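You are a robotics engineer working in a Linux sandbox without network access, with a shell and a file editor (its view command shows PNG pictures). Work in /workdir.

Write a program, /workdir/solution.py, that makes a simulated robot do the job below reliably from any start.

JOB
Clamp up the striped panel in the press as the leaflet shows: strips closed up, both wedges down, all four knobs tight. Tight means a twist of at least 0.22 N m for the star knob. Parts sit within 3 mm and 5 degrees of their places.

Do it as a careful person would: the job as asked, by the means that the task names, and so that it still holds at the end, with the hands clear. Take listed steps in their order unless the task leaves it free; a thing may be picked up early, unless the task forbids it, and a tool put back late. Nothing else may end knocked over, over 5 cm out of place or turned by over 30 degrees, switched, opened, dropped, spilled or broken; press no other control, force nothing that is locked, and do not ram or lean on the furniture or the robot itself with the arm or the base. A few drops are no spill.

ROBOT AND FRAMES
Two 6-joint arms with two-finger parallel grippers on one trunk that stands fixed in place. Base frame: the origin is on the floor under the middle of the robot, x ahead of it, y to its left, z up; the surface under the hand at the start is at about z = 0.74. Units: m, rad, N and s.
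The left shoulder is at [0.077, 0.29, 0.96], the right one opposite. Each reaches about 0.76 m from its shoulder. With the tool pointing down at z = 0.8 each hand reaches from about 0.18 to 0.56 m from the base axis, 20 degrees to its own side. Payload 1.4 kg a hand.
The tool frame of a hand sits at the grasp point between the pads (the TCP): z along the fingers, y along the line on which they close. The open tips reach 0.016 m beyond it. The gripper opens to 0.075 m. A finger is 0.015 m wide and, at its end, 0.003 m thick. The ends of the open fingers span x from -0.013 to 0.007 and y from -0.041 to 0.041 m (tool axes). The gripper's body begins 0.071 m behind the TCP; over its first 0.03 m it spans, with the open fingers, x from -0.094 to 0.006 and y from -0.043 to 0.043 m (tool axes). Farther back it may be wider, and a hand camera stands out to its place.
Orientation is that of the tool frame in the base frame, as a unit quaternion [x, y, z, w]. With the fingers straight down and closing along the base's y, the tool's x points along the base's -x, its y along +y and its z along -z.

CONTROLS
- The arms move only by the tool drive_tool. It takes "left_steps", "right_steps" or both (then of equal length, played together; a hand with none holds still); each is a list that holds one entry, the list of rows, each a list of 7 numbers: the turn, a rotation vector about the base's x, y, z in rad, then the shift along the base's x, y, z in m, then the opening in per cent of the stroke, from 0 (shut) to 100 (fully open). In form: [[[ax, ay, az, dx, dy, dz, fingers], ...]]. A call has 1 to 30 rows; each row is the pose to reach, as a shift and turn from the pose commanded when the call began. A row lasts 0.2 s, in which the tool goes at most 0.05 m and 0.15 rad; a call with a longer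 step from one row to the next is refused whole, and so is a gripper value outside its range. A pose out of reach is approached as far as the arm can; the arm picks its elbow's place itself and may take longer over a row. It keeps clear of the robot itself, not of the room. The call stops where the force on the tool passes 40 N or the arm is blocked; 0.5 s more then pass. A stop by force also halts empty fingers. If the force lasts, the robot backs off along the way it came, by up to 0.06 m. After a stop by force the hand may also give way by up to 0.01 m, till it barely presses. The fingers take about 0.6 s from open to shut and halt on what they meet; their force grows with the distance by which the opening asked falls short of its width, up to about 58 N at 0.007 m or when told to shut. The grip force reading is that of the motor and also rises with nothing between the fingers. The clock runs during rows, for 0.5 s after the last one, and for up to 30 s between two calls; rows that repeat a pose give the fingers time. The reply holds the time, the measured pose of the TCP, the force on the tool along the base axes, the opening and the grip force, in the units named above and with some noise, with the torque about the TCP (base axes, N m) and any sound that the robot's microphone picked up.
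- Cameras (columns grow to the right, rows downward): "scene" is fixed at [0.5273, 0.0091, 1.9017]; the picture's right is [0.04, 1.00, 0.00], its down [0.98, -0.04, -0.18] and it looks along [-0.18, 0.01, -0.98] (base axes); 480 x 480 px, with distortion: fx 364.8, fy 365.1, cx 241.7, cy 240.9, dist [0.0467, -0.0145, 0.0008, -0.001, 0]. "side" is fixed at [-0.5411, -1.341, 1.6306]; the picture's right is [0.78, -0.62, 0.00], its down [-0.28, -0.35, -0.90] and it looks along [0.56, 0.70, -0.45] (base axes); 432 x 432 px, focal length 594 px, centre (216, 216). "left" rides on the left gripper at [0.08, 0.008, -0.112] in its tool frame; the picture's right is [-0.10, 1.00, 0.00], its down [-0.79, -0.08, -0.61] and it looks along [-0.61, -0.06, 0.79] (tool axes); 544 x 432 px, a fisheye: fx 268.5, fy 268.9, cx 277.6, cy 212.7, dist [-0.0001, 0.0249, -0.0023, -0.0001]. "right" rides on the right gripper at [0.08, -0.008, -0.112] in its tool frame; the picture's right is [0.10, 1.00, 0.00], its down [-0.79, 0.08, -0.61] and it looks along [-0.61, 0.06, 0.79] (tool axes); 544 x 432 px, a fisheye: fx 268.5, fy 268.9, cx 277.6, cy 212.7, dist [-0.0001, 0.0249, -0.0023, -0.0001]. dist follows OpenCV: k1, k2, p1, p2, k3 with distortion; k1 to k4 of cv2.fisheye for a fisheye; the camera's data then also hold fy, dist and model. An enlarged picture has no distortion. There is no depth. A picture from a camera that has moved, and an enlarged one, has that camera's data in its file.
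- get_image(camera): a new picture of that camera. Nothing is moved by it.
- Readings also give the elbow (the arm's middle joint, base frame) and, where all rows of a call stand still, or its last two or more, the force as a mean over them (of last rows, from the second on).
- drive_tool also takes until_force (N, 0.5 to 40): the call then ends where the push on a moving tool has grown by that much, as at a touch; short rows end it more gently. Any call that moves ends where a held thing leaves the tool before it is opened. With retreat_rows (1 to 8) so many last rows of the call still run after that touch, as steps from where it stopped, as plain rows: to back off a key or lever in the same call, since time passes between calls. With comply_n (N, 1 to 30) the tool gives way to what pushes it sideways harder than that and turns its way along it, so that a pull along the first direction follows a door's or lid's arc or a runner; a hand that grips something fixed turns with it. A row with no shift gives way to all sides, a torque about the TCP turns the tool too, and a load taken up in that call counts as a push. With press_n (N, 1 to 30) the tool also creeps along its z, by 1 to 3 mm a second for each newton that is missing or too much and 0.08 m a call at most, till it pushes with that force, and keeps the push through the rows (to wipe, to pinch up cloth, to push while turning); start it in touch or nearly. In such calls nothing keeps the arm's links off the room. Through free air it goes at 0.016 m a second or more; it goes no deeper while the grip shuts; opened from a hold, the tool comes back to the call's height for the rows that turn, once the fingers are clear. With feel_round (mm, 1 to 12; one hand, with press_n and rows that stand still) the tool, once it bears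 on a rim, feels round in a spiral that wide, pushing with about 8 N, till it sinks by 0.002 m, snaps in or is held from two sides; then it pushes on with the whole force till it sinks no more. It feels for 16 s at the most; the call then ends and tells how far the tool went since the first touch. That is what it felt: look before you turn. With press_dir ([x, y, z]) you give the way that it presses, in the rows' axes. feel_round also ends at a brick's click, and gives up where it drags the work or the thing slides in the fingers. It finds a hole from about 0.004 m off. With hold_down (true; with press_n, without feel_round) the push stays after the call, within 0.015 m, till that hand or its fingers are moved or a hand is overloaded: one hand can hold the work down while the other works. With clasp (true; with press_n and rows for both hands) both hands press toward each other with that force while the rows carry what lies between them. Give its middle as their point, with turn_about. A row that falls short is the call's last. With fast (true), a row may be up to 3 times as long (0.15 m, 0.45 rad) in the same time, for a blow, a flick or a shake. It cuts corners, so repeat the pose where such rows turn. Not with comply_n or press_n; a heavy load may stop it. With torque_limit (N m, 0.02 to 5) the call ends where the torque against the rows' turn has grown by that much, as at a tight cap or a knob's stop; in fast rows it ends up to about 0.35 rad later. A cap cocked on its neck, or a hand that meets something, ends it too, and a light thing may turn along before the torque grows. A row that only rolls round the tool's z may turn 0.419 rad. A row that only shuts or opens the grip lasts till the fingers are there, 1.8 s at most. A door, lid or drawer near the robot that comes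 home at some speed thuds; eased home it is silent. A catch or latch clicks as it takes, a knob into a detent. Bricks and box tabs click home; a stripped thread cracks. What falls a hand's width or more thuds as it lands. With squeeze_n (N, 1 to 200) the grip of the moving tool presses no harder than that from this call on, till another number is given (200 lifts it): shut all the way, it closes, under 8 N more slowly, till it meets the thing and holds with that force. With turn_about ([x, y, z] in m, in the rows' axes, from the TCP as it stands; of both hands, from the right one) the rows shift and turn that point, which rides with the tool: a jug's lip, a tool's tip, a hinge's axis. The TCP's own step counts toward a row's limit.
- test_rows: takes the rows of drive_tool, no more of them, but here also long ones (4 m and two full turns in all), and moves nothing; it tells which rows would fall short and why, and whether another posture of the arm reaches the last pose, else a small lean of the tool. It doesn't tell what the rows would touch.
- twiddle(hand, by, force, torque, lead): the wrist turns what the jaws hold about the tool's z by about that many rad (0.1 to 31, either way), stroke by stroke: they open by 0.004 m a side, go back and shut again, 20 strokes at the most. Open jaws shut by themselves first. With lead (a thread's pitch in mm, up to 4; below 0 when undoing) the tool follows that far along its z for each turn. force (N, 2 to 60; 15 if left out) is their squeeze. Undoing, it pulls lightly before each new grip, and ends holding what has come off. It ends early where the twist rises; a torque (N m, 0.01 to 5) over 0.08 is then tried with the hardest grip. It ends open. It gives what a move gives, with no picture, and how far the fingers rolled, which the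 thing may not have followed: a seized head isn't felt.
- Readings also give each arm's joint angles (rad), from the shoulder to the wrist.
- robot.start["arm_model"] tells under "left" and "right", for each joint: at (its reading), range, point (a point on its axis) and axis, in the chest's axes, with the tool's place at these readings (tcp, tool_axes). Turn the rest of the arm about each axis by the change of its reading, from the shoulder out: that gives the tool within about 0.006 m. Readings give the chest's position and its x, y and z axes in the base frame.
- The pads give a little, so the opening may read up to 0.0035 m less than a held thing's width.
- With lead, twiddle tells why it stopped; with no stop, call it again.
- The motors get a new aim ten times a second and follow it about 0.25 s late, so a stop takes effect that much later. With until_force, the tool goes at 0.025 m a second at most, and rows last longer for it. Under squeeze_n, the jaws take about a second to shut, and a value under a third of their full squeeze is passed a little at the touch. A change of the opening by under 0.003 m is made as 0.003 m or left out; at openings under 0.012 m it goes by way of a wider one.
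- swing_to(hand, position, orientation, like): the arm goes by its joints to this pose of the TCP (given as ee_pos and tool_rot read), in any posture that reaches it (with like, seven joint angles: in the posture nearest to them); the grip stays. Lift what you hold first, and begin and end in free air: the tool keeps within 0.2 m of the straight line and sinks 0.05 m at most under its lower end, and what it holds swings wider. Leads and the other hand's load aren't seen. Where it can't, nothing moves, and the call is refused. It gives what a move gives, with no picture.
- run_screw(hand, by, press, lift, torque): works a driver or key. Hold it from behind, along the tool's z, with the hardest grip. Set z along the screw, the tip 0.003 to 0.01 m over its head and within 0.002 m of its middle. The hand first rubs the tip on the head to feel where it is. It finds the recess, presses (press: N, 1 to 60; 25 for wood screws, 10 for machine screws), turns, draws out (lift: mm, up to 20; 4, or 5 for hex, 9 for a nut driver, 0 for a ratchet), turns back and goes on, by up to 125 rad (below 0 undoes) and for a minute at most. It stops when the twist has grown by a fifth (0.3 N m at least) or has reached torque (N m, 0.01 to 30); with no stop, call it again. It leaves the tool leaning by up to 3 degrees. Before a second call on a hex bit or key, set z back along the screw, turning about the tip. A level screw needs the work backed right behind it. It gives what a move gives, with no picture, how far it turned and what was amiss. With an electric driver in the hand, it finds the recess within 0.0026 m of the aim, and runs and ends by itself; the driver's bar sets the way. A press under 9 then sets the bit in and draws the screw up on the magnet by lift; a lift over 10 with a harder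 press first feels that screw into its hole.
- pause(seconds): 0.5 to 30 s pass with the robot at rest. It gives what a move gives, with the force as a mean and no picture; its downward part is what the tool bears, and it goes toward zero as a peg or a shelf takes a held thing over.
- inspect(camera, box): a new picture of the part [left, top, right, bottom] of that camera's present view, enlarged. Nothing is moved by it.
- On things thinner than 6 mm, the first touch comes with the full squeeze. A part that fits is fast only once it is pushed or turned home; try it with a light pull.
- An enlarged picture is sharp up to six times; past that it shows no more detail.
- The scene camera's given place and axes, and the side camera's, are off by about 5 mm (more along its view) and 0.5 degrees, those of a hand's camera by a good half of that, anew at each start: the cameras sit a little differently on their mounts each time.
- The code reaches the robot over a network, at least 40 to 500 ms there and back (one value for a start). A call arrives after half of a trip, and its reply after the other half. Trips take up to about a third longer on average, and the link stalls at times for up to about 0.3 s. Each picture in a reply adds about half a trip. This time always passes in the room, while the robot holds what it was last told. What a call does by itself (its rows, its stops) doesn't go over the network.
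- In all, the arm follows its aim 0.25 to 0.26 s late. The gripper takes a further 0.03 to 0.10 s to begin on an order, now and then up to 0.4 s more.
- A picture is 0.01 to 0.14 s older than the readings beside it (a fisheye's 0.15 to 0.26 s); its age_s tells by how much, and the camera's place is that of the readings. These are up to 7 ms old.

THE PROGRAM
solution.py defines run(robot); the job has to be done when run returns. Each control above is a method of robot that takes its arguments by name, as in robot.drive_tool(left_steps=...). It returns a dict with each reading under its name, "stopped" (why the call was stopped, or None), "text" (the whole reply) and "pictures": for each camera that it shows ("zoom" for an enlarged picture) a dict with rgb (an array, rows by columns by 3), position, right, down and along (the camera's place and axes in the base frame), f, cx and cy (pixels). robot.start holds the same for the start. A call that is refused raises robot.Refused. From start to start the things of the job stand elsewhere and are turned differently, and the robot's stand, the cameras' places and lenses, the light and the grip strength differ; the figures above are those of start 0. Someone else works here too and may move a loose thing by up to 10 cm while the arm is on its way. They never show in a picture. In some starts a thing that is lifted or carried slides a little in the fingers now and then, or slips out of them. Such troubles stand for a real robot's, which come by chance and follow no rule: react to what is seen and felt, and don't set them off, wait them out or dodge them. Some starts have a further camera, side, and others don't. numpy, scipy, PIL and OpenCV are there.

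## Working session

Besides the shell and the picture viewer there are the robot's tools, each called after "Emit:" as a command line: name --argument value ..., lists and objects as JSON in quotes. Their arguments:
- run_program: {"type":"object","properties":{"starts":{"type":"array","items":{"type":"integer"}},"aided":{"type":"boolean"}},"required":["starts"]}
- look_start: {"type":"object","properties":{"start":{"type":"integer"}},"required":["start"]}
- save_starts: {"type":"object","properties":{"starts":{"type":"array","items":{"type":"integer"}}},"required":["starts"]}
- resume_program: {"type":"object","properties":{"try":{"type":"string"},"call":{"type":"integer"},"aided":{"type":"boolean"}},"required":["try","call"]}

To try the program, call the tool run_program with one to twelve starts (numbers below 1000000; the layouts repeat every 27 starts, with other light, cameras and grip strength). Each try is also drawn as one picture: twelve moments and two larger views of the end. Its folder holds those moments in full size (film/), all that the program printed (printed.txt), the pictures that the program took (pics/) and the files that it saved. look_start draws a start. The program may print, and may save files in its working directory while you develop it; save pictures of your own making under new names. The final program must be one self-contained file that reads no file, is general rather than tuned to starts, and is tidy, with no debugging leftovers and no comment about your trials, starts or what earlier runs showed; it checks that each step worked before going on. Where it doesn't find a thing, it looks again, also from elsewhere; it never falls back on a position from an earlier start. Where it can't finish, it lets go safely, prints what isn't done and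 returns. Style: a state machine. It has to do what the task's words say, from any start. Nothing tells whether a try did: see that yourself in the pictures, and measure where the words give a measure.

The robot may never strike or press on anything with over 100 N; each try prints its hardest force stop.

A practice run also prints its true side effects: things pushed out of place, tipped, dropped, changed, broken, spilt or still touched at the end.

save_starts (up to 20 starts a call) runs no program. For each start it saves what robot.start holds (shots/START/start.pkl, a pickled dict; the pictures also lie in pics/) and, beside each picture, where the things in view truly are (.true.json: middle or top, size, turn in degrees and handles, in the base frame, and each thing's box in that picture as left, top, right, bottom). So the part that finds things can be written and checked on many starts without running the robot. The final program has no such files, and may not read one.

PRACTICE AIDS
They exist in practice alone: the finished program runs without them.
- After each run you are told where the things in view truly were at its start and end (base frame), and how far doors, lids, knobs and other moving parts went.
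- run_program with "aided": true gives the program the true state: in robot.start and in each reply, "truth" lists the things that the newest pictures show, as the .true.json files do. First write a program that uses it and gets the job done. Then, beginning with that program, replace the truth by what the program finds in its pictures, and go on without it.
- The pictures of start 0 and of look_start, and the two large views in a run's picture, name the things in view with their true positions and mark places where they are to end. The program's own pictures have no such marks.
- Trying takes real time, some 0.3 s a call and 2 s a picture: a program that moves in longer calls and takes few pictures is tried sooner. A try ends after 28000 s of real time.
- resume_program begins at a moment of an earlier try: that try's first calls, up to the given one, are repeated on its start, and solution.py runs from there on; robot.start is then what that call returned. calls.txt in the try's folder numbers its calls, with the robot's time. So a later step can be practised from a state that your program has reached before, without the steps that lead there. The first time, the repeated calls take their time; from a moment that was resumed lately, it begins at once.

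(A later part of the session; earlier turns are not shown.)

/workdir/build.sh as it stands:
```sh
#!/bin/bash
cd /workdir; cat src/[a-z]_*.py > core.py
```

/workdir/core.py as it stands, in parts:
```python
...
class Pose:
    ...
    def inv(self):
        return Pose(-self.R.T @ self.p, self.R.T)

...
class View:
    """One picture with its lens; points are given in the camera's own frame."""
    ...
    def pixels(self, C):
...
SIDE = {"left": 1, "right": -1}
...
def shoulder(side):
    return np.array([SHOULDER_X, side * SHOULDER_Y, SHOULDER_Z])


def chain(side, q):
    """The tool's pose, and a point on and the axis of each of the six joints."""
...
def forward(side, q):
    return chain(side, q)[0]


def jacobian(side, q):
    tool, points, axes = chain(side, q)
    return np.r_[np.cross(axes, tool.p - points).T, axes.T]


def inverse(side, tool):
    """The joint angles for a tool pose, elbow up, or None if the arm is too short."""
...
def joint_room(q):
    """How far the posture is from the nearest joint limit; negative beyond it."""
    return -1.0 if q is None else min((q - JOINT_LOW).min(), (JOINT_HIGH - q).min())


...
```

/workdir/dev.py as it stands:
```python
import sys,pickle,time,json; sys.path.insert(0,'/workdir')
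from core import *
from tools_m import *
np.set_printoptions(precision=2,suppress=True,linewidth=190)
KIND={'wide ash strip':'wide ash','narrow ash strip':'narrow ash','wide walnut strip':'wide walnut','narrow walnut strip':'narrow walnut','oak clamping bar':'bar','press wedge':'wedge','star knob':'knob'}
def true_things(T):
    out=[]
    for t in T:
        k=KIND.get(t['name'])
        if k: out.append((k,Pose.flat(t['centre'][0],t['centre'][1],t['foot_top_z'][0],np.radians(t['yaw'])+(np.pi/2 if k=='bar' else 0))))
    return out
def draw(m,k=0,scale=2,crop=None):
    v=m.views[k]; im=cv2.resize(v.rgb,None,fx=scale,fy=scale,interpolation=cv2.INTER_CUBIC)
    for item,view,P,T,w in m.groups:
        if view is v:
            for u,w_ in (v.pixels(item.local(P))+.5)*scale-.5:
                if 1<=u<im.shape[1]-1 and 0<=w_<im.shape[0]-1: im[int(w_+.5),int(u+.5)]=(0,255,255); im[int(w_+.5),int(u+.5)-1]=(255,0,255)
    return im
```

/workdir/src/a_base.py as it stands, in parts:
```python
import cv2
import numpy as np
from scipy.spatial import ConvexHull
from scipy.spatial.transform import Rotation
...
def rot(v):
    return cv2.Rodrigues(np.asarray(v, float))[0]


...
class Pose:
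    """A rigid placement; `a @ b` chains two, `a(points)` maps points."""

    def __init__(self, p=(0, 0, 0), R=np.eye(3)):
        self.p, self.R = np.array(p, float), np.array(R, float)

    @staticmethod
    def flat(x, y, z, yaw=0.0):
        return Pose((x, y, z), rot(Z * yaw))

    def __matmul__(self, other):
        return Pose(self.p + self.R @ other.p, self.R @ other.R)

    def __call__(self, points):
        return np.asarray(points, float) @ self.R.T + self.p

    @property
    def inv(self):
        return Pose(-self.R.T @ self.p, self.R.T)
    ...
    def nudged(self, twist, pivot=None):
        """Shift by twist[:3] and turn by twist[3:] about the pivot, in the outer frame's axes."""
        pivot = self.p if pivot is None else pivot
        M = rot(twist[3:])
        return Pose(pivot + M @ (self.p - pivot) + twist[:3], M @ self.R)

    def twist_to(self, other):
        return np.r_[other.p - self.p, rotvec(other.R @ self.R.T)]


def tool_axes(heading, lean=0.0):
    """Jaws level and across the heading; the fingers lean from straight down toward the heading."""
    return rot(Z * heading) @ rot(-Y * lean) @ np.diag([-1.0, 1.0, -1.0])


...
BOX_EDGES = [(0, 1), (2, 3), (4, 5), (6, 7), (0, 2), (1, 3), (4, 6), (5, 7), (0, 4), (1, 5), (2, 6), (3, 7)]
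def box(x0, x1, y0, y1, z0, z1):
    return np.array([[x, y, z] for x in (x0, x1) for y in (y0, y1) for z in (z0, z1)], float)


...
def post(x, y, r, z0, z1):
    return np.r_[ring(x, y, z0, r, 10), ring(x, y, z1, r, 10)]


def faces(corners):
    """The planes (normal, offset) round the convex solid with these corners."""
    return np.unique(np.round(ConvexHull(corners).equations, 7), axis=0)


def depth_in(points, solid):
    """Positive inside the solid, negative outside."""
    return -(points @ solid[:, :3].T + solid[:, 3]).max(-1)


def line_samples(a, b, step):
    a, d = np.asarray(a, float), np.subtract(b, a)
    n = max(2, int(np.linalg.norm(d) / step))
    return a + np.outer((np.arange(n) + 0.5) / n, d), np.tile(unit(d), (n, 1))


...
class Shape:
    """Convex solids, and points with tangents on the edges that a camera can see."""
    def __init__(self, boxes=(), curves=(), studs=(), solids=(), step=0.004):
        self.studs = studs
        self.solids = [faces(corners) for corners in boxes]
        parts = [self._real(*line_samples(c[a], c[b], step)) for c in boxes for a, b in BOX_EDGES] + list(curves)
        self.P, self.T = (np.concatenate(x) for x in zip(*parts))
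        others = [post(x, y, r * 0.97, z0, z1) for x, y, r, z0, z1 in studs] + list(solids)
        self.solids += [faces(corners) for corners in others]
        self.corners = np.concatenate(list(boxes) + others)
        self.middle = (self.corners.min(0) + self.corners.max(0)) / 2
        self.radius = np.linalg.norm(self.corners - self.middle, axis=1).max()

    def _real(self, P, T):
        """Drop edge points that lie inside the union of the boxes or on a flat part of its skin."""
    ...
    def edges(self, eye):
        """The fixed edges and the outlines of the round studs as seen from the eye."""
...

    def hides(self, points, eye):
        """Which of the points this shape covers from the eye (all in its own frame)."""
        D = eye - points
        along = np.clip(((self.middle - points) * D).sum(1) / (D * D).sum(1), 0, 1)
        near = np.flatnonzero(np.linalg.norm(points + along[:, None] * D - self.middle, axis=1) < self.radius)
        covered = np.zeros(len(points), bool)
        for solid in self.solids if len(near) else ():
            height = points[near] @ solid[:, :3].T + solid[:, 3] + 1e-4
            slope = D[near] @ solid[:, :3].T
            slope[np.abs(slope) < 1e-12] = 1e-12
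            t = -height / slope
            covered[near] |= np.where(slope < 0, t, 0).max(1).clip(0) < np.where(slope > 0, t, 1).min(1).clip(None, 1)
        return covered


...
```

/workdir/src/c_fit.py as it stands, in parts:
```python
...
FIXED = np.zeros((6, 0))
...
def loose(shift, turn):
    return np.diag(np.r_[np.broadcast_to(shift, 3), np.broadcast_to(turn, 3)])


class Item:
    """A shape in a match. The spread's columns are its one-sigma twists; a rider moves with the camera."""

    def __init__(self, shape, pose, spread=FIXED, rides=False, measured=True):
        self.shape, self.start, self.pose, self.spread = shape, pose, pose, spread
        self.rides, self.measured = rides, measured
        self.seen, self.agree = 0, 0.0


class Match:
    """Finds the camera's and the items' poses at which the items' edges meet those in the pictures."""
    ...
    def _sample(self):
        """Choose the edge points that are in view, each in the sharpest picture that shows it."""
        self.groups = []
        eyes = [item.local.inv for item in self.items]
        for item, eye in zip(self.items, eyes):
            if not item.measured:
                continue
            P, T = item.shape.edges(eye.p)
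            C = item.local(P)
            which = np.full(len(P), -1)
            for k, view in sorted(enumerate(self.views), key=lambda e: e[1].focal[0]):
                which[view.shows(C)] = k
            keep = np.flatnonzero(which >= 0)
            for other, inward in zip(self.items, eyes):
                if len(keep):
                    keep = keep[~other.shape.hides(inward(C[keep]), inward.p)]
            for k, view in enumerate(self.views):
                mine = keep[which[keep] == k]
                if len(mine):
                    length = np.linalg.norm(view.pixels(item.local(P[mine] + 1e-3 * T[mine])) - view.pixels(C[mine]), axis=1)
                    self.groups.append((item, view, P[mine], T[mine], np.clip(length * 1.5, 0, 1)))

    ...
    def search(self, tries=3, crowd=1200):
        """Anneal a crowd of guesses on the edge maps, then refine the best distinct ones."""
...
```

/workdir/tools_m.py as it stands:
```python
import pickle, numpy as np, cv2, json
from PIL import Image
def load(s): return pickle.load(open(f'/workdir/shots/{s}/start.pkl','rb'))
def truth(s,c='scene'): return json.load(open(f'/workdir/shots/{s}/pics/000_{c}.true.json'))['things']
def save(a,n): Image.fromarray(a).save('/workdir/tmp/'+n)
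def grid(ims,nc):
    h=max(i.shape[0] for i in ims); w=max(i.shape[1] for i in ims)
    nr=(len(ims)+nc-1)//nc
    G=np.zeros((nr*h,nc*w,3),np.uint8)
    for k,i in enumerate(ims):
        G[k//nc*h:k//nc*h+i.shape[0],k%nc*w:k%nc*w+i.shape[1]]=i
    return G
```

View /workdir/tmp/a.png

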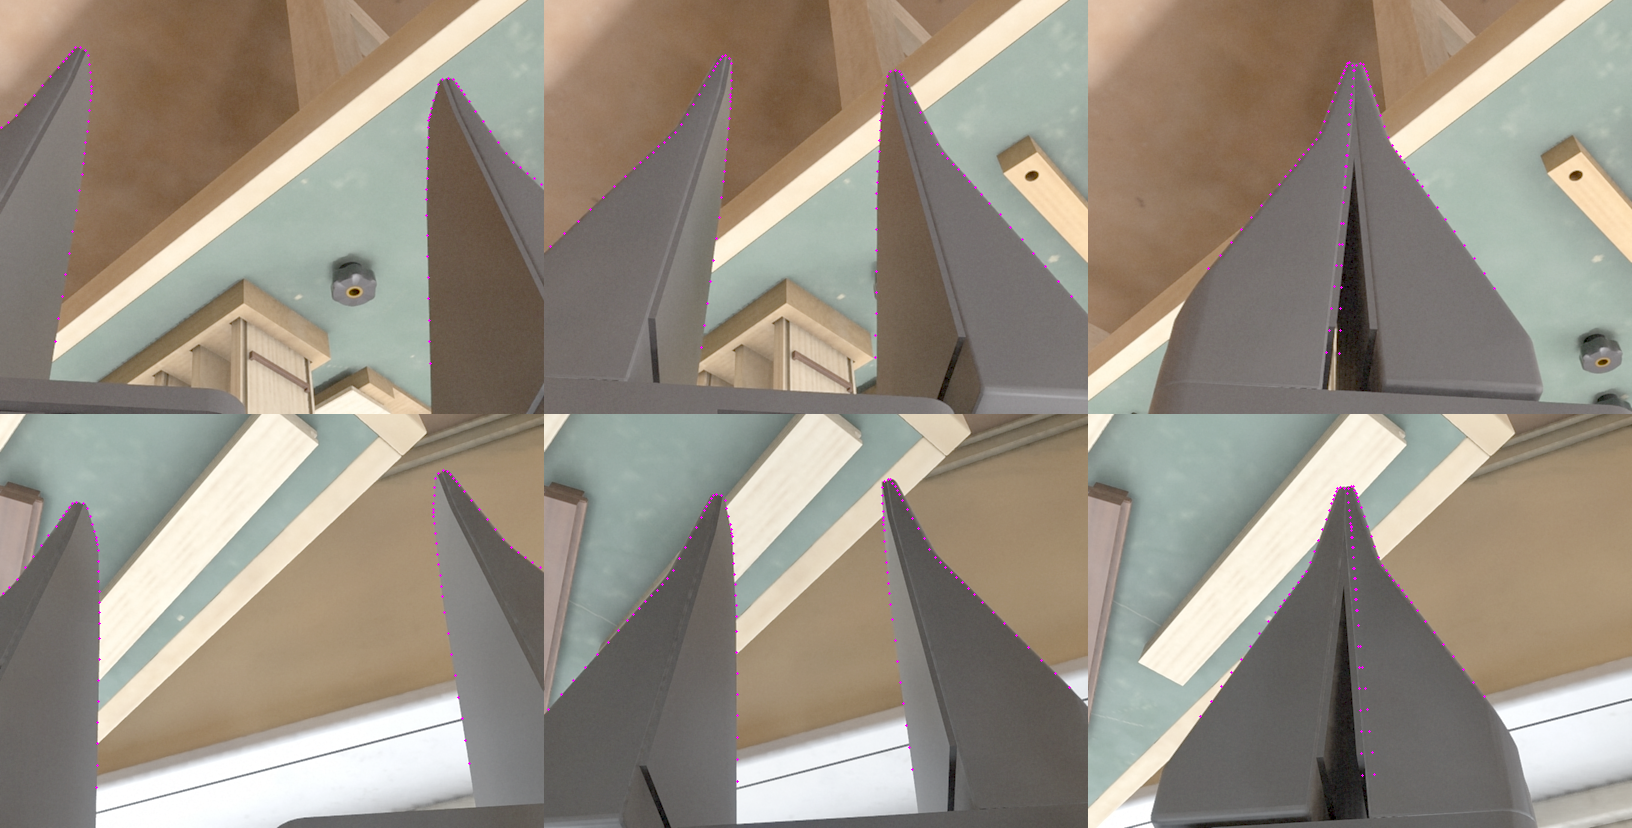

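```bash
cd /workdir; cat > tmp/b1.py <<'E'
import sys; sys.path.insert(0,'/workdir')
from dev import *
for s in (16,14,2,23,5,18):
    L=pickle.load(open(f'runs/008_start{s}/log.pkl','rb'))
    for h in SIDE:
        R=[r for r in L['rep'] if r['h']==h]
        tau=np.array([jacobian(SIDE[h],r['q']).T@r['F'] for r in R]); e=np.array([r['aim']-r['q'] for r in R])
        out=[]
        for j in range(6):
            A=np.c_[e[:,j],np.ones(len(e))]; c=np.linalg.lstsq(A,tau[:,j],rcond=None)[0]; out.append((c[0],c[1],np.std(tau[:,j]-A@c)))
        print(s,h,'kp',np.array(out)[:,0],'off',np.array(out)[:,1],'sd',np.array(out)[:,2])
E
python3 tmp/b1.py; ls tmp/*.png | head -60; ls runs/005_start6/pics | head -20;  ls runs/006_start6/pics | tail -8
```

```text
16 left kp [-58.09  38.68 -96.01   6.47  -1.24 -10.88] off [ 0.16  0.26 -0.68 -0.5  -0.02  0.09] sd [0.34 0.75 1.43 1.64 0.11 0.19]
16 right kp [ -74.44   36.46 -141.07   29.59    0.82  -13.15] off [ 0.04  0.42  0.18  0.52 -0.02  0.06] sd [0.48 0.45 1.33 1.45 0.16 0.2 ]
14 left kp [ -30.65   25.64 -129.28   15.06    0.43   -1.16] off [-0.04  0.29 -0.07  0.11 -0.01 -0.01] sd [0.27 0.53 0.96 1.4  0.1  0.18]
14 right kp [-10.39  11.51 -48.99  -5.16  -6.23   1.58] off [ 0.02  0.07 -0.29 -0.32 -0.01  0.04] sd [0.38 0.67 1.32 1.23 0.12 0.12]
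2 left kp [ -45.99   29.45 -116.28   50.39   -3.38  -15.59] off [ 0.04  0.19 -0.25  0.04 -0.04  0.  ] sd [0.38 0.37 0.76 0.93 0.17 0.12]
2 right kp [ -37.13   18.13 -119.62   32.39   -3.51   -5.43] off [-0.08  0.13 -0.26  0.52  0.03 -0.05] sd [0.36 0.58 0.95 1.08 0.15 0.15]
23 left kp [ -25.33   36.62 -100.38   49.95   -0.21  -11.33] off [-0.04  0.24 -0.31 -0.29 -0.02 -0.02] sd [0.22 0.34 0.85 0.81 0.11 0.13]
23 right kp [ -37.04   18.82 -128.8    74.02   -3.2    -3.42] off [ 0.05  0.08 -0.21 -0.05 -0.01  0.03] sd [0.37 0.5  0.99 0.98 0.13 0.16]
5 left kp [-47.69  29.47 -64.96 -10.05   0.17  -8.61] off [-0.08  0.17 -0.3  -0.06  0.02  0.04] sd [0.4  0.59 1.44 1.45 0.12 0.21]
5 right kp [-29.6   17.96 -80.24  60.3    1.7   -6.15] off [ 0.06  0.11 -0.09 -0.18 -0.01  0.04] sd [0.33 0.51 1.24 1.08 0.11 0.16]
18 left kp [ -22.89   30.1  -104.47   49.9    -6.15   -9.49] off [ 0.01  0.12 -0.31 -0.02  0.   -0.03] sd [0.21 0.44 1.15 1.09 0.12 0.18]
18 right kp [-48.84  23.86 -12.21 -27.35   3.66  -8.78] off [-0.11  0.38  0.06  0.02 -0.   -0.05] sd [0.29 0.79 1.64 1.37 0.1  0.17]
tmp/a.png
tmp/all0.png
tmp/all1.png
tmp/all2.png
tmp/b.png
tmp/f.png
tmp/s0.png
tmp/z.png
tmp/z2.png
000_left.json
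000_left.png
000_right.json
000_right.png
000_scene.json
000_scene.png
000_side.json
000_side.png
002_right.json
002_right.png
003_zoom.json
003_zoom.png
004_zoom.json
004_zoom.png
005_scene.json
005_scene.png
006_side.json
006_side.png
008_right.json
008_right.png
064_zoom.json
064_zoom.png
065_zoom.json
065_zoom.png
067_right.json
067_right.png
068_zoom.json
068_zoom.png
```

```bash
cd /workdir; cat > tmp/b2.py <<'E'
import sys; sys.path.insert(0,'/workdir')
from dev import *
pp=pickle.load(open('tmp/presspos.pkl','rb'))
from collections import defaultdict
D=defaultdict(list)
for s in range(27):
    p=np.array([.415+.05*round((pp[s][0]-.415)/.05),-.07+.05*round((pp[s][1]+.07)/.05),.74]); seen=set()
    for c in ('scene','side','left','right'):
        for t in truth(s,c):
            if t['name'] in KIND: continue
            k=(t['name'],tuple(t.get('centre',t.get('middle',[0,0,0]))))
            if k in seen: continue
            seen.add(k); D[t['name']].append((s,np.array(k[1])-p,t.get('size'),t.get('yaw')))
for k,v in D.items():
    P=np.array([x[1] for x in v])*1e3; print(k,len(v),P.min(0),P.max(0),{tuple(x[2]) if x[2] else None for x in v},{x[3] for x in v})
print([t for t in truth(0,'side') if t['name'] not in KIND][:4])
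E
python3 tmp/b2.py; python3 - <<'E'
import sys; sys.path.insert(0,'/workdir')
from dev import *
save(grid([load(s)['pictures']['side']['rgb'] for s in (1,5,11,16)]+[load(s)['pictures']['scene']['rgb'] for s in (1,5,11,16)],4),'a.png')
E
```

```text
model divider 24 [-120. -603.   60.] [-120. -603.   60.] {(0.018, 0.08, 0.104)} {-90.0}
[{'name': 'model divider', 'centre': [0.345, -0.623, 0.8], 'size': [0.018, 0.08, 0.104], 'yaw': -90.0, 'tilt': 0, 'foot_top_z': [0.748, 0.852], 'box': [309, 301, 339, 344]}]
```

View /workdir/tmp/a.png

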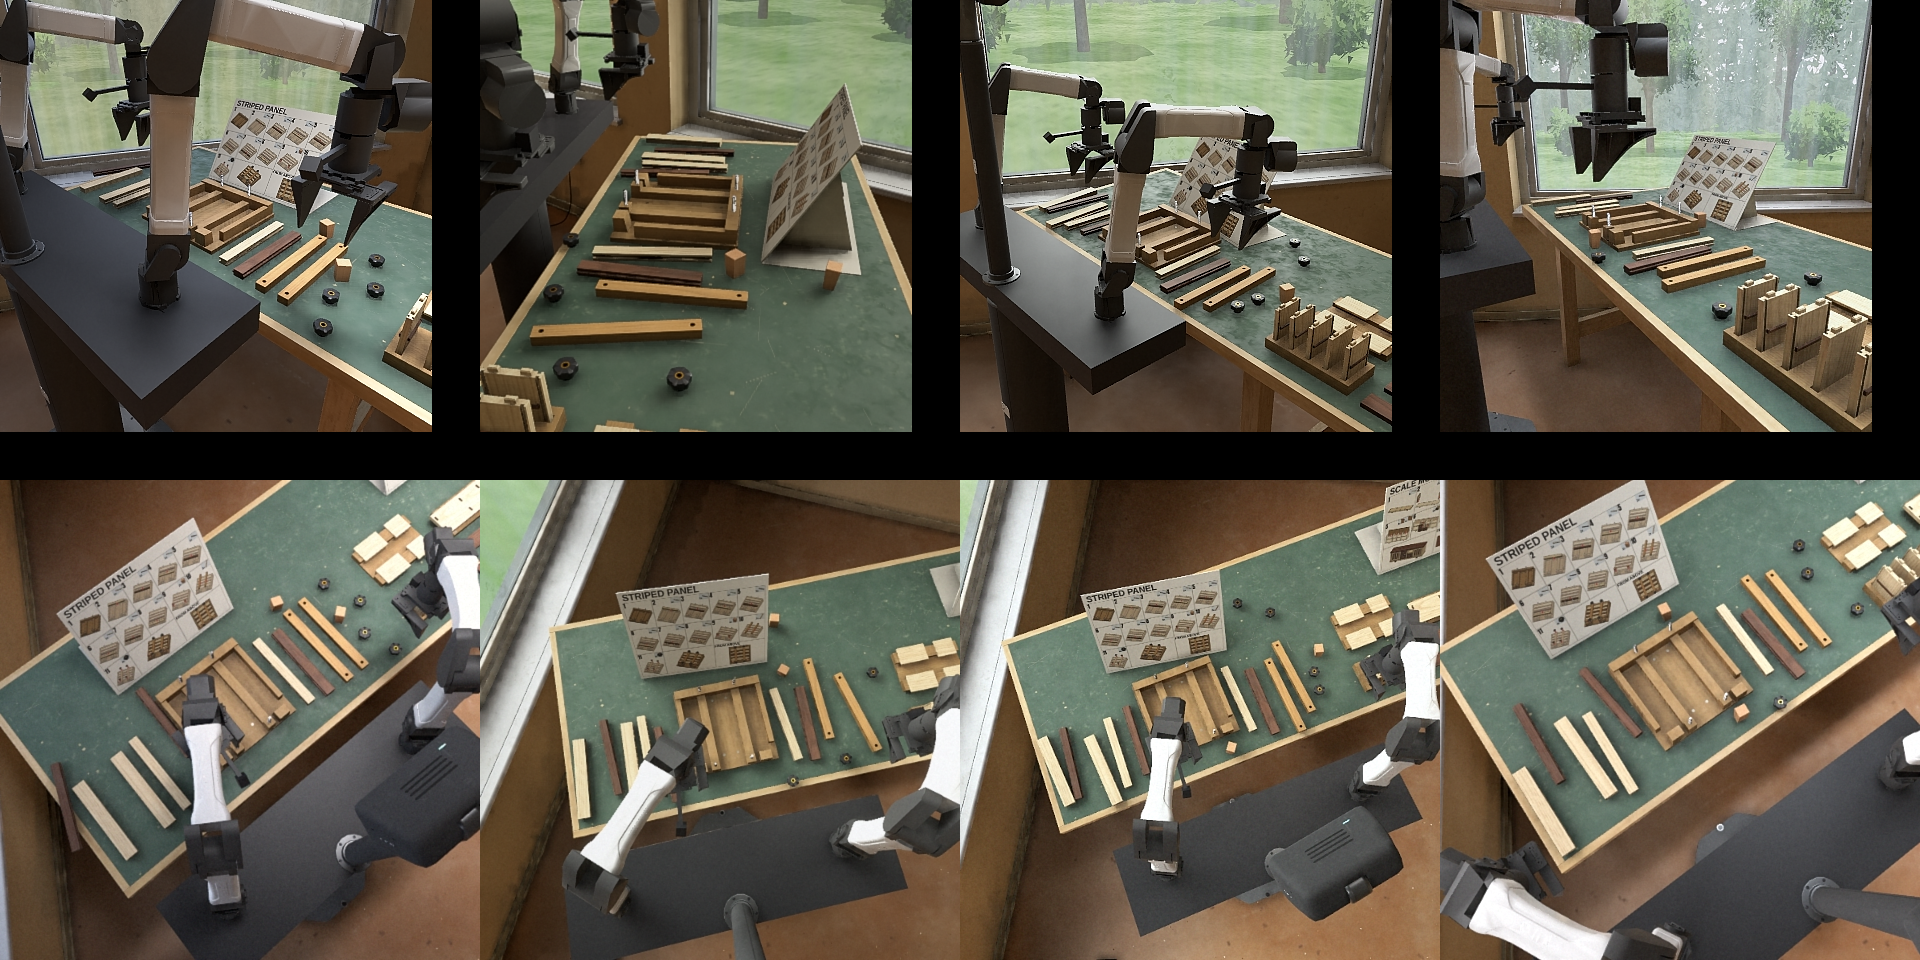

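```bash
cd /workdir; cat > tmp/b3.py <<'E'
import sys; sys.path.insert(0,'/workdir')
from dev import *
pp=pickle.load(open('tmp/presspos.pkl','rb'))
ims=[]
for s in (0,3,5,11,16,22):
    V=View(load(s)['pictures']['scene']); p=np.r_[pp[s][:2],.74]
    xs=np.arange(.55,-.35,-.002); ys=np.arange(.7,-.9,-.002)
    P=np.stack(np.broadcast_arrays(xs[:,None],ys[None],0.),-1)+p
    uv=V.pixels(V.given.inv(P)).astype(np.float32); im=cv2.remap(V.rgb,uv[...,0],uv[...,1],cv2.INTER_CUBIC)
    def to(Q):
        Q=np.array(Q)+p; e=V.given.p; G=e+(Q-e)*((.74-e[2])/(Q[:,2]-e[2]))[:,None]-p
        return np.int32(np.c_[(.7-G[:,1])/.002,(.55-G[:,0])/.002])
    for x in np.arange(-.3,.6,.1):
        for y in np.arange(-.8,.7,.1): cv2.circle(im,tuple(int(a) for a in to([[x,y,0]])[0]),1,(255,255,0),-1)
    cv2.polylines(im,[to([[.21,.23,.005],[.21,-.19,.005],[.375,-.19,.245],[.375,.23,.245]])],True,(255,0,255),1)
    cv2.polylines(im,[to([[-.15,-.555,.0],[.17,-.555,.0],[.17,-.8,.0],[-.15,-.8,.0]])],True,(255,0,255),1)
    cv2.putText(im,f'{s} {p[:2]}',(5,20),0,.6,(255,255,255),2); ims.append(im)
save(grid(ims,2),'a.png')
E
python3 tmp/b3.py
```

```text
(no output)
```

View /workdir/tmp/a.png

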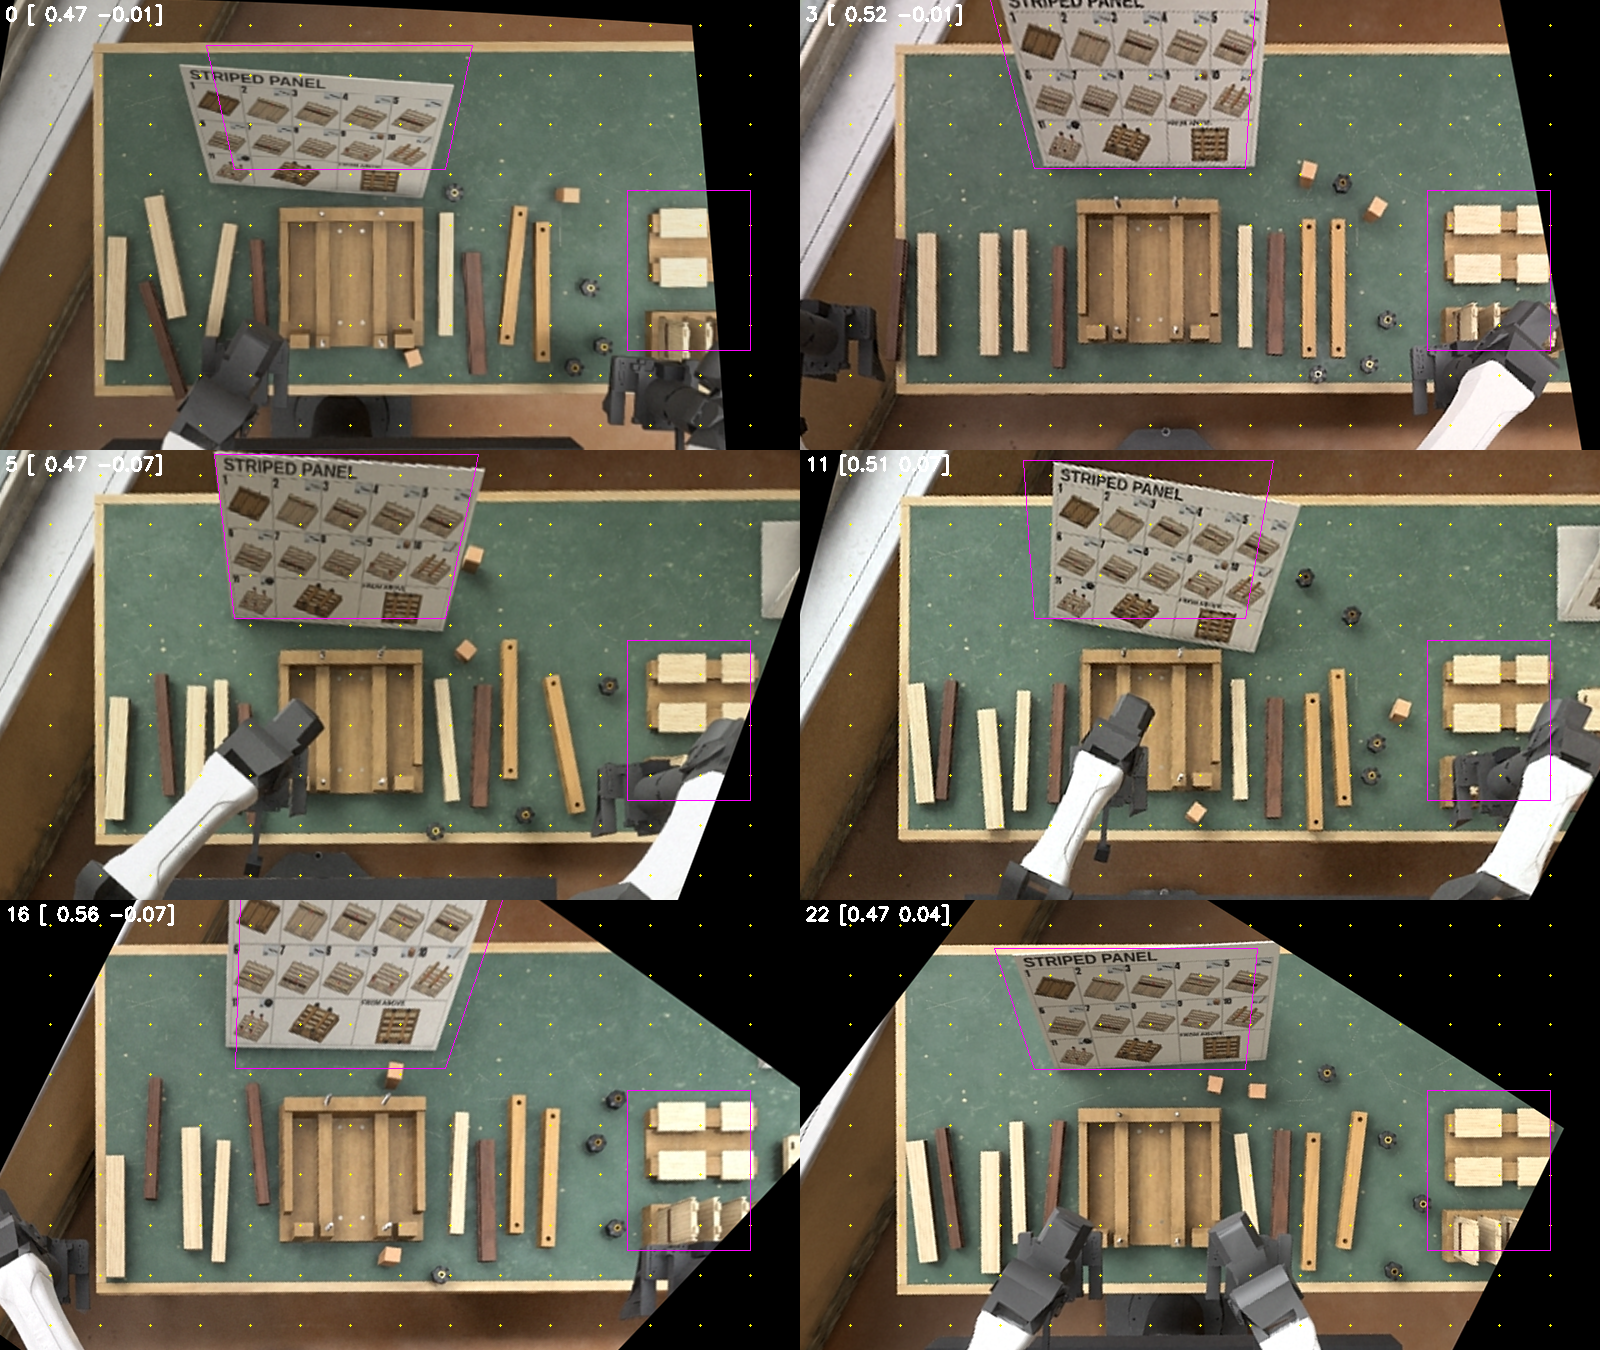

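```bash
cd /workdir; python3 - <<'E'
import re
s=open('src/a_base.py').read()
s=s.replace("import cv2\nimport numpy as np\n","import time\n\nimport cv2\nimport numpy as np\n")
s=s.replace('''        parts = [self._real(*line_samples(c[a], c[b], step)) for c in boxes for a, b in BOX_EDGES] + list(curves)
        self.P, self.T = (np.concatenate(x) for x in zip(*parts))
        others = [post(x, y, r * 0.97, z0, z1) for x, y, r, z0, z1 in studs] + list(solids)
        self.solids += [faces(corners) for corners in others]
        self.corners = np.concatenate(list(boxes) + others)
''','''        parts = [self._real(*line_samples(c[a], c[b], step)) for c in boxes for a, b in BOX_EDGES] + list(curves)
        self.P, self.T = (np.concatenate(x) for x in zip(*parts))
        others = [post(x, y, r * 0.97, z0, z1) for x, y, r, z0, z1 in studs] + list(solids)
        self.solids += [faces(corners) for corners in others]
        self.corners = np.concatenate(list(boxes) + others)
        self.skin = np.r_[self.corners, self.P]
        self.low, self.high = self.corners.min(0), self.corners.max(0)
''')
s=s.replace("self.middle = (self.corners.min(0) + self.corners.max(0)) / 2","self.middle = (self.low + self.high) / 2")
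s=s.replace('''    def hides(self, points, eye):''','''    def gap(self, points, beyond):
        """About how near the points come to this shape; anything over `beyond` is not told apart."""
        points = points[np.all((points > self.low - beyond) & (points < self.high + beyond), 1)]
        return min(beyond, *(-depth_in(points, s).max() for s in self.solids)) if len(points) else beyond

    def hides(self, points, eye):''')
s=s.replace('''    def twist_to(self, other):''','''    @staticmethod
    def of(twist):
        return Pose(twist[:3], rot(twist[3:]))

    def twist_to(self, other):''')
open('src/a_base.py','w').write(s)
E
cat > src/d_hand.py <<'E'


# ---------------------------------------------------------------- one arm

STROKE = 0.075
MOUNT = {"left": Pose((0.08, 0.008, -0.1117), rot([-0.4961, -0.5473, 1.6017])),
         "right": Pose((0.08, -0.008, -0.1113), rot([-0.5330, -0.4837, 1.4156]))}
PLAY = np.array([3.2, 1.0, 0.2, 0.6, 1.4, 1.0]) * 1e-3
FRICTION = np.array([4.5, 15.5, 9.0, 9.5, 9.7, 7.7]) * 1e-3
STIFFNESS = np.array([80.0, 80.0, 80.0, 10.0, 10.0, 10.0])
FLEX = np.array([0, 0.83, 0.12, 6.9, 7.8, 0]) * 1e-3
# What the readings leave out: joint offsets, the base's and the tip's twist, a passing twist, the wrist's flex.
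ERROR_MEAN = np.r_[0, 3, 3, 22, 0, 0, 6, 0, -2, 0, -15, 0, np.zeros(13)] * 1e-3
PASSING = np.r_[[0.5] * 3, [1.7] * 3] * 1e-3
ERROR_SPREAD = np.r_[np.r_[5, 7, 4, 35, 16, 30, 12, 9, 5, 6, 8, 9, 2.5, 2.5, 2.5, 6, 6, 6] * 1e-3, PASSING, 2.5e-3]

FINGER_OUTLINES = np.array([[[3.8, 0.1, 15.2], [-4.4, 0, 15.0], [-6.7, 0, 14.4], [-19.0, 0, 0.2], [-31.0, 0.7, -13.4]],
                            [[3.8, 0.1, 15.2], [6.5, 1.5, 12.4], [6.4, 2.9, 5.2], [6.7, 6.4, -15.4], [8.8, 11.2, -29.7]]]) * 1e-3
FINGER_SECTIONS = np.array([[-6, 5, 2, 16], [-13, 7, 3, 8], [-33, 7, 6.5, -15], [-80, 10, 25, -68]]) * 1e-3
_HANDS = {}


class Trouble(Exception):
    """A step did not go as planned."""


def hand_shape(width):
    """The gripper and its camera in the tool's frame, with the fingers' outlines as edges."""
    key = round(width, 4)
    if key not in _HANDS:
        solids = [box(-0.094, 0.012, -0.064, 0.064, -0.105, -0.066), box(-0.085, -0.005, -0.04, 0.04, -0.21, -0.105),
                  MOUNT["left"](box(-0.013, 0.013, -0.013, 0.013, -0.026, -0.001)) * [1, 1.7, 1] - [0, 0.0136, 0]]
        curves = []
        for s in (-1, 1):
            sections = [[[x, s * (key / 2 + y), z] for x in (x0, x1) for y in (0, thick)] for x0, x1, thick, z in FINGER_SECTIONS]
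            solids += [np.array(sections[0] + sections[1] + sections[2]), np.array(sections[2] + sections[3])]
            for outline in (FINGER_OUTLINES + [0, key / 2, 0]) * [1, s, 1]:
                curves += [line_samples(a, b, 0.001) for a, b in zip(outline, outline[1:])]
        _HANDS[key] = shape = Shape(curves=curves, solids=solids)
        shape.skin = np.r_[shape.corners, shape.P[::5]]
    return _HANDS[key]


def gravity_torque(side, q):
    tool, points, axes = chain(side, q)
    centres = np.r_[(points[1:4] + points[2:5]) / 2, tool([[-0.044, 0, -0.09]])]
    carried = np.array([11.8, 9.8, 4.4, 9.8]) * (np.arange(6)[:, None] <= [1, 2, 3, 5])
    lever = carried @ centres - carried.sum(1)[:, None] * points
    return axes[:, 1] * lever[:, 0] - axes[:, 0] * lever[:, 1]


class Hand:
    """Moves one arm by its joints, and learns from its camera where the readings are wrong."""

    def __init__(self, robot, name):
        self.robot, self.name, self.side = robot, name, SIDE[name]
        self.mount = MOUNT[name]
        self.errors, self.cov = ERROR_MEAN.copy(), np.diag(ERROR_SPREAD ** 2)
        self.lead = np.array([-FRICTION, FRICTION]) + [0, -0.0007, -0.0023, 0.0009, 0, 0]
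        self.q = np.delete(robot.start[name + "_joint angles"], 2)
        self._read(robot.start)
        self.aim, self.looked_at = self.motors.copy(), self.q
        self.opening, self.held, self.grasp, self.parked = STROKE, None, None, False

    def _read(self, reply):
        q = np.delete(reply[self.name + "_joint angles"], 2)
        told = Pose(reply[self.name + "_ee_pos"], Rotation.from_quat(reply[self.name + "_tool_rot"]).as_matrix())
        weight = np.r_[[5e3] * 3, [1e3] * 3]
        self.motors = q + np.linalg.lstsq(np.r_[jacobian(self.side, q) * weight[:, None], np.eye(6) * 2e3],
                                          np.r_[forward(self.side, q).twist_to(told) * weight, np.zeros(6)], rcond=None)[0]
        self.q = np.clip(self.q, self.motors - PLAY, self.motors + PLAY)
        self.width = reply[self.name + "_grip_width"]
        self.force, self.moment = np.array(reply[self.name + "_ft_force"]), np.array(reply[self.name + "_moment"])

    # ---- where the tool truly is

    def _model(self, errors):
        base = Pose().nudged(errors[6:12], shoulder(self.side))
        return base, Pose.of(errors[12:18] + errors[18:24]), FLEX + np.eye(6)[3] * errors[24]

    def tool_at(self, q, errors=None):
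        errors = self.errors if errors is None else errors
        base, tip, flex = self._model(errors)
        return base @ forward(self.side, q + errors[:6] + flex * gravity_torque(self.side, q)) @ tip

    @property
    def tool(self):
        return self.tool_at(self.q)

    def solve(self, pose, room=0.0):
        """The joint readings that bring the tool to this pose, or None."""
        base, tip, flex = self._model(self.errors)
        q = inverse(self.side, base.inv @ pose @ tip.inv)
        if q is not None:
            q = q - self.errors[:6]
            q = q - flex * gravity_torque(self.side, q)
        return q if joint_room(q) >= room else None

    def picture(self, zoom=None):
        if zoom is None:
            return View(self.robot.get_image(camera=self.name)["pictures"][self.name])
        return View(self.robot.inspect(camera=self.name, box=zoom)["pictures"]["zoom"])

    def camera_spread(self):
        """The camera's expected pose and the twists by which the errors may move it."""
        keep = np.exp(-np.linalg.norm(self.q - self.looked_at) / 0.4 - 0.1)
        fade = np.r_[np.ones(18), [keep] * 6, 1]
        self.errors, self.looked_at = self.errors * fade, self.q
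        self.cov = self.cov * np.outer(fade, fade) + np.diag(np.r_[np.zeros(18), (1 - keep ** 2) * PASSING ** 2, 0])
        camera = self.tool @ self.mount
        return camera, np.array([camera.twist_to(self.tool_at(self.q, self.errors + 0.01 * e) @ self.mount) / 0.01
                                 for e in np.linalg.cholesky(self.cov).T]).T

    def learn(self, match):
        root, own = np.linalg.cholesky(self.cov), match.own
        n = len(root)
        self.errors = self.errors + root @ match.z[own][:n]
        self.cov = root @ (match.cov[own, own][:n, :n] + 1e-4 * np.eye(n)) @ root.T

    def find_fingers(self):
        """Measure the camera's place on its mount from the fingers' outlines."""
        self.set_opening(0.045)
        fingers = Item(hand_shape(self.width), Pose(), outline=True)
        match = Match([self.picture([180, 130, 376, 286])], MOUNT[self.name], loose(0.0025, 0.004), [fingers]).search(4, 2400)
        if fingers.agree > 0.5:
            self.mount = match.camera
        return fingers.agree > 0.5

    # ---- moving

    def park(self):
        if not self.parked:
            self.anchor(Pose((0.17, 0.42 * self.side, 1.0), tool_axes(0.85 * self.side)))
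            self.parked = True

    def anchor(self, told):
        """Swing to a pose of the readings, which also makes the commanded pose known again."""
        turn = Rotation.from_matrix(told.R).as_quat()
        self._read(self.robot.swing_to(hand=self.name, position=told.p.tolist(), orientation=turn.tolist()))
        self.aim = inverse(self.side, told)

    def _drive(self, aims, **options):
        """Command these joint angles, one a row, with more rows wherever a step is too long."""
        poses = [forward(self.side, self.aim)]
        for a, b in zip([self.aim] + aims, aims):
            step = poses[-1].twist_to(forward(self.side, b))
            n = int(max(np.linalg.norm(step[:3]) / 0.043, np.linalg.norm(step[3:]) / 0.13)) + 1
            poses += [forward(self.side, a + (b - a) * (k + 1) / n) for k in range(n)]
        fingers = float(np.clip(100 * self.opening / STROKE, 0, 100))
        self.aim, self.parked = aims[-1], False
        for first in range(0, len(poses) - 1, 30):
            rows = [np.roll(poses[first].twist_to(pose), 3).tolist() + [fingers] for pose in poses[first + 1:first + 31]]
            reply = self.robot.drive_tool(**{self.name + "_steps": [rows]}, **options)
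            self._read(reply)
            if reply["stopped"]:
                self.aim = self.motors.copy()
                raise Trouble(f"the {self.name} arm stopped: {reply['stopped']}")

    def _give(self, q, force):
        """How far the joints' aims must lie ahead for the tool to exert this force and moment."""
        force = np.array(force, float)
        if self.held:
            tool, weight = forward(self.side, q), self.held.weight * Z
            force += np.r_[weight, np.cross(tool.R @ self.grasp(self.held.shape.middle), weight)]
        return jacobian(self.side, q).T @ force / STIFFNESS

    def follow(self, path, force=np.zeros(6), free=True, **options):
        """Run through joint angles, leading each joint by its play and friction, and end exerting the force."""
        last, motors, aims = self.q, self.motors, []
        lead = np.clip(self.aim - motors - self._give(last, np.zeros(6)), *self.lead)
        for k, q in enumerate(path):
            moves = np.abs(q - last) > 4e-4
            ahead = np.where(moves, q + PLAY * np.sign(q - last), motors)
            lead = np.clip(lead + 5 * (ahead - motors), *self.lead)
            last, motors = np.where(moves, q, last), ahead
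            aims.append(motors + lead + self._give(q, force * (k + 1) / len(path)))
        self._drive(aims, **options)
        if free:
            self.lead -= 0.25 * np.clip(self.motors - motors, -0.01, 0.01) * (self.lead == lead)

    def line(self, start, poses, step, turn=0.08):
        """Joint angles along straight lines through the poses, or None if any is out of reach."""
        path = []
        for a, b in zip([start] + list(poses), poses):
            twist = a.twist_to(b)
            n = int(max(np.linalg.norm(twist[:3]) / step, np.linalg.norm(twist[3:]) / turn)) + 1
            path += [self.solve(a.nudged(twist * (k + 1) / n), -0.04) for k in range(n)]
        return None if any(q is None for q in path) else path

    def move(self, *poses, step=0.008, **options):
        path = self.line(self.tool, poses, step)
        if path is None:
            raise Trouble(f"the {self.name} arm cannot reach")
        self.follow(path, **options)

    def set_opening(self, width):
        self.opening = min(width, STROKE)
        self._drive([self.aim] * 3)
E
python3 - <<'E'
s=open('/workdir/src/c_fit.py').read()
s=s.replace('''    def __init__(self, shape, pose, spread=FIXED, rides=False, measured=True):
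        self.shape, self.start, self.pose, self.spread = shape, pose, pose, spread
        self.rides, self.measured = rides, measured
''','''    def __init__(self, shape, pose, spread=FIXED, rides=False, measured=True, outline=False):
        self.shape, self.start, self.pose, self.spread = shape, pose, pose, spread
        self.rides, self.measured, self.outline = rides, measured, outline
''')
s=s.replace('''                if len(keep):
                    keep =''','''                if len(keep) and not item.outline:
                    keep =''')
open('/workdir/src/c_fit.py','w').write(s)
E
./build.sh; cat > tmp/b4.py <<'E'
import sys; sys.path.insert(0,'/workdir')
from dev import *
M=pickle.load(open('tmp/mounts.pkl','rb')); i=0
for s in (16,14,2,23,5,18):
    L=pickle.load(open(f'runs/008_start{s}/log.pkl','rb'))
    for k in (0,3):
        h=L['fingers'][k]['h']; ref=MOUNT[h].nudged(M[i]*1e-3); i+=1; out=[]
        for f in L['fingers'][k:k+2]:
            it=Item(hand_shape(f['w']),Pose(),outline=True); t=time.time()
            m=Match([View(f['pic'])],MOUNT[h],loose(.0025,.004),[it]).search(4,2400)
            out.append(f"{it.agree:.2f} tip err {((ref@m.camera.inv)([0,0,.008])-[0,0,.008])*1e3}")
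        print(s,h,out)
# camera cube must not hide the view
print(hand_shape(.05).hides(np.array([[0,0,.02],[.08,0,.03],[-.05,0,.03]]),MOUNT['left'].p+[-.003,.003,-.003]))
E
python3 tmp/b4.py
```

```text
16 left ['0.94 tip err [ 0.   -0.09  0.01]', '0.67 tip err [ 0.61 -0.16  0.07]']
16 right ['0.91 tip err [0.01 0.04 0.15]', '0.76 tip err [0.23 0.11 0.72]']
14 left ['0.84 tip err [ 0.05 -0.06  0.15]', '0.71 tip err [ 1.76  0.34 -2.16]']
14 right ['0.99 tip err [0.01 0.05 0.15]', '0.70 tip err [0.31 0.11 0.42]']
2 left ['0.80 tip err [-0.17 -0.17  0.07]', '0.67 tip err [ 0.58 -0.12 -0.06]']
2 right ['0.94 tip err [-0.09  0.04  0.17]', '0.71 tip err [0.61 0.08 0.15]']
23 left ['0.83 tip err [-0.13 -0.14  0.18]', '0.77 tip err [ 0.34 -0.11  0.48]']
23 right ['0.91 tip err [ 2.95 -3.01  3.14]', '0.73 tip err [ 3.88 -3.03  3.48]']
5 left ['0.91 tip err [ 0.06 -0.09  0.21]', '0.70 tip err [ 0.07 -0.14  1.29]']
5 right ['0.91 tip err [-0.61  0.14  0.24]', '0.78 tip err [ 0.63  0.08 -0.23]']
18 left ['0.80 tip err [-0.15 -0.19  0.14]', '0.71 tip err [ 0.34 -0.13  0.41]']
18 right ['0.92 tip err [-0.04  0.03  0.25]', '0.77 tip err [0.4  0.02 1.08]']
[False False False]
```

```bash
cd /workdir; cat > tmp/b5.py <<'E'
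import sys; sys.path.insert(0,'/workdir')
from dev import *
L=pickle.load(open(f'runs/008_start23/log.pkl','rb')); ims=[]
for f in L['fingers'][3:5]:
    it=Item(hand_shape(f['w']),Pose(),outline=True)
    m=Match([View(f['pic'])],MOUNT['right'],loose(.0025,.004),[it]).search(4,2400); ims.append(draw(m)[300:800]); print(m.z)
save(grid(ims,1),'a.png')
E
python3 tmp/b5.py
```

```text
[-0.22  1.71 -0.55  0.9  -0.52 -0.84]
[-0.62  1.76 -0.7   0.74 -0.36 -0.3 ]
```

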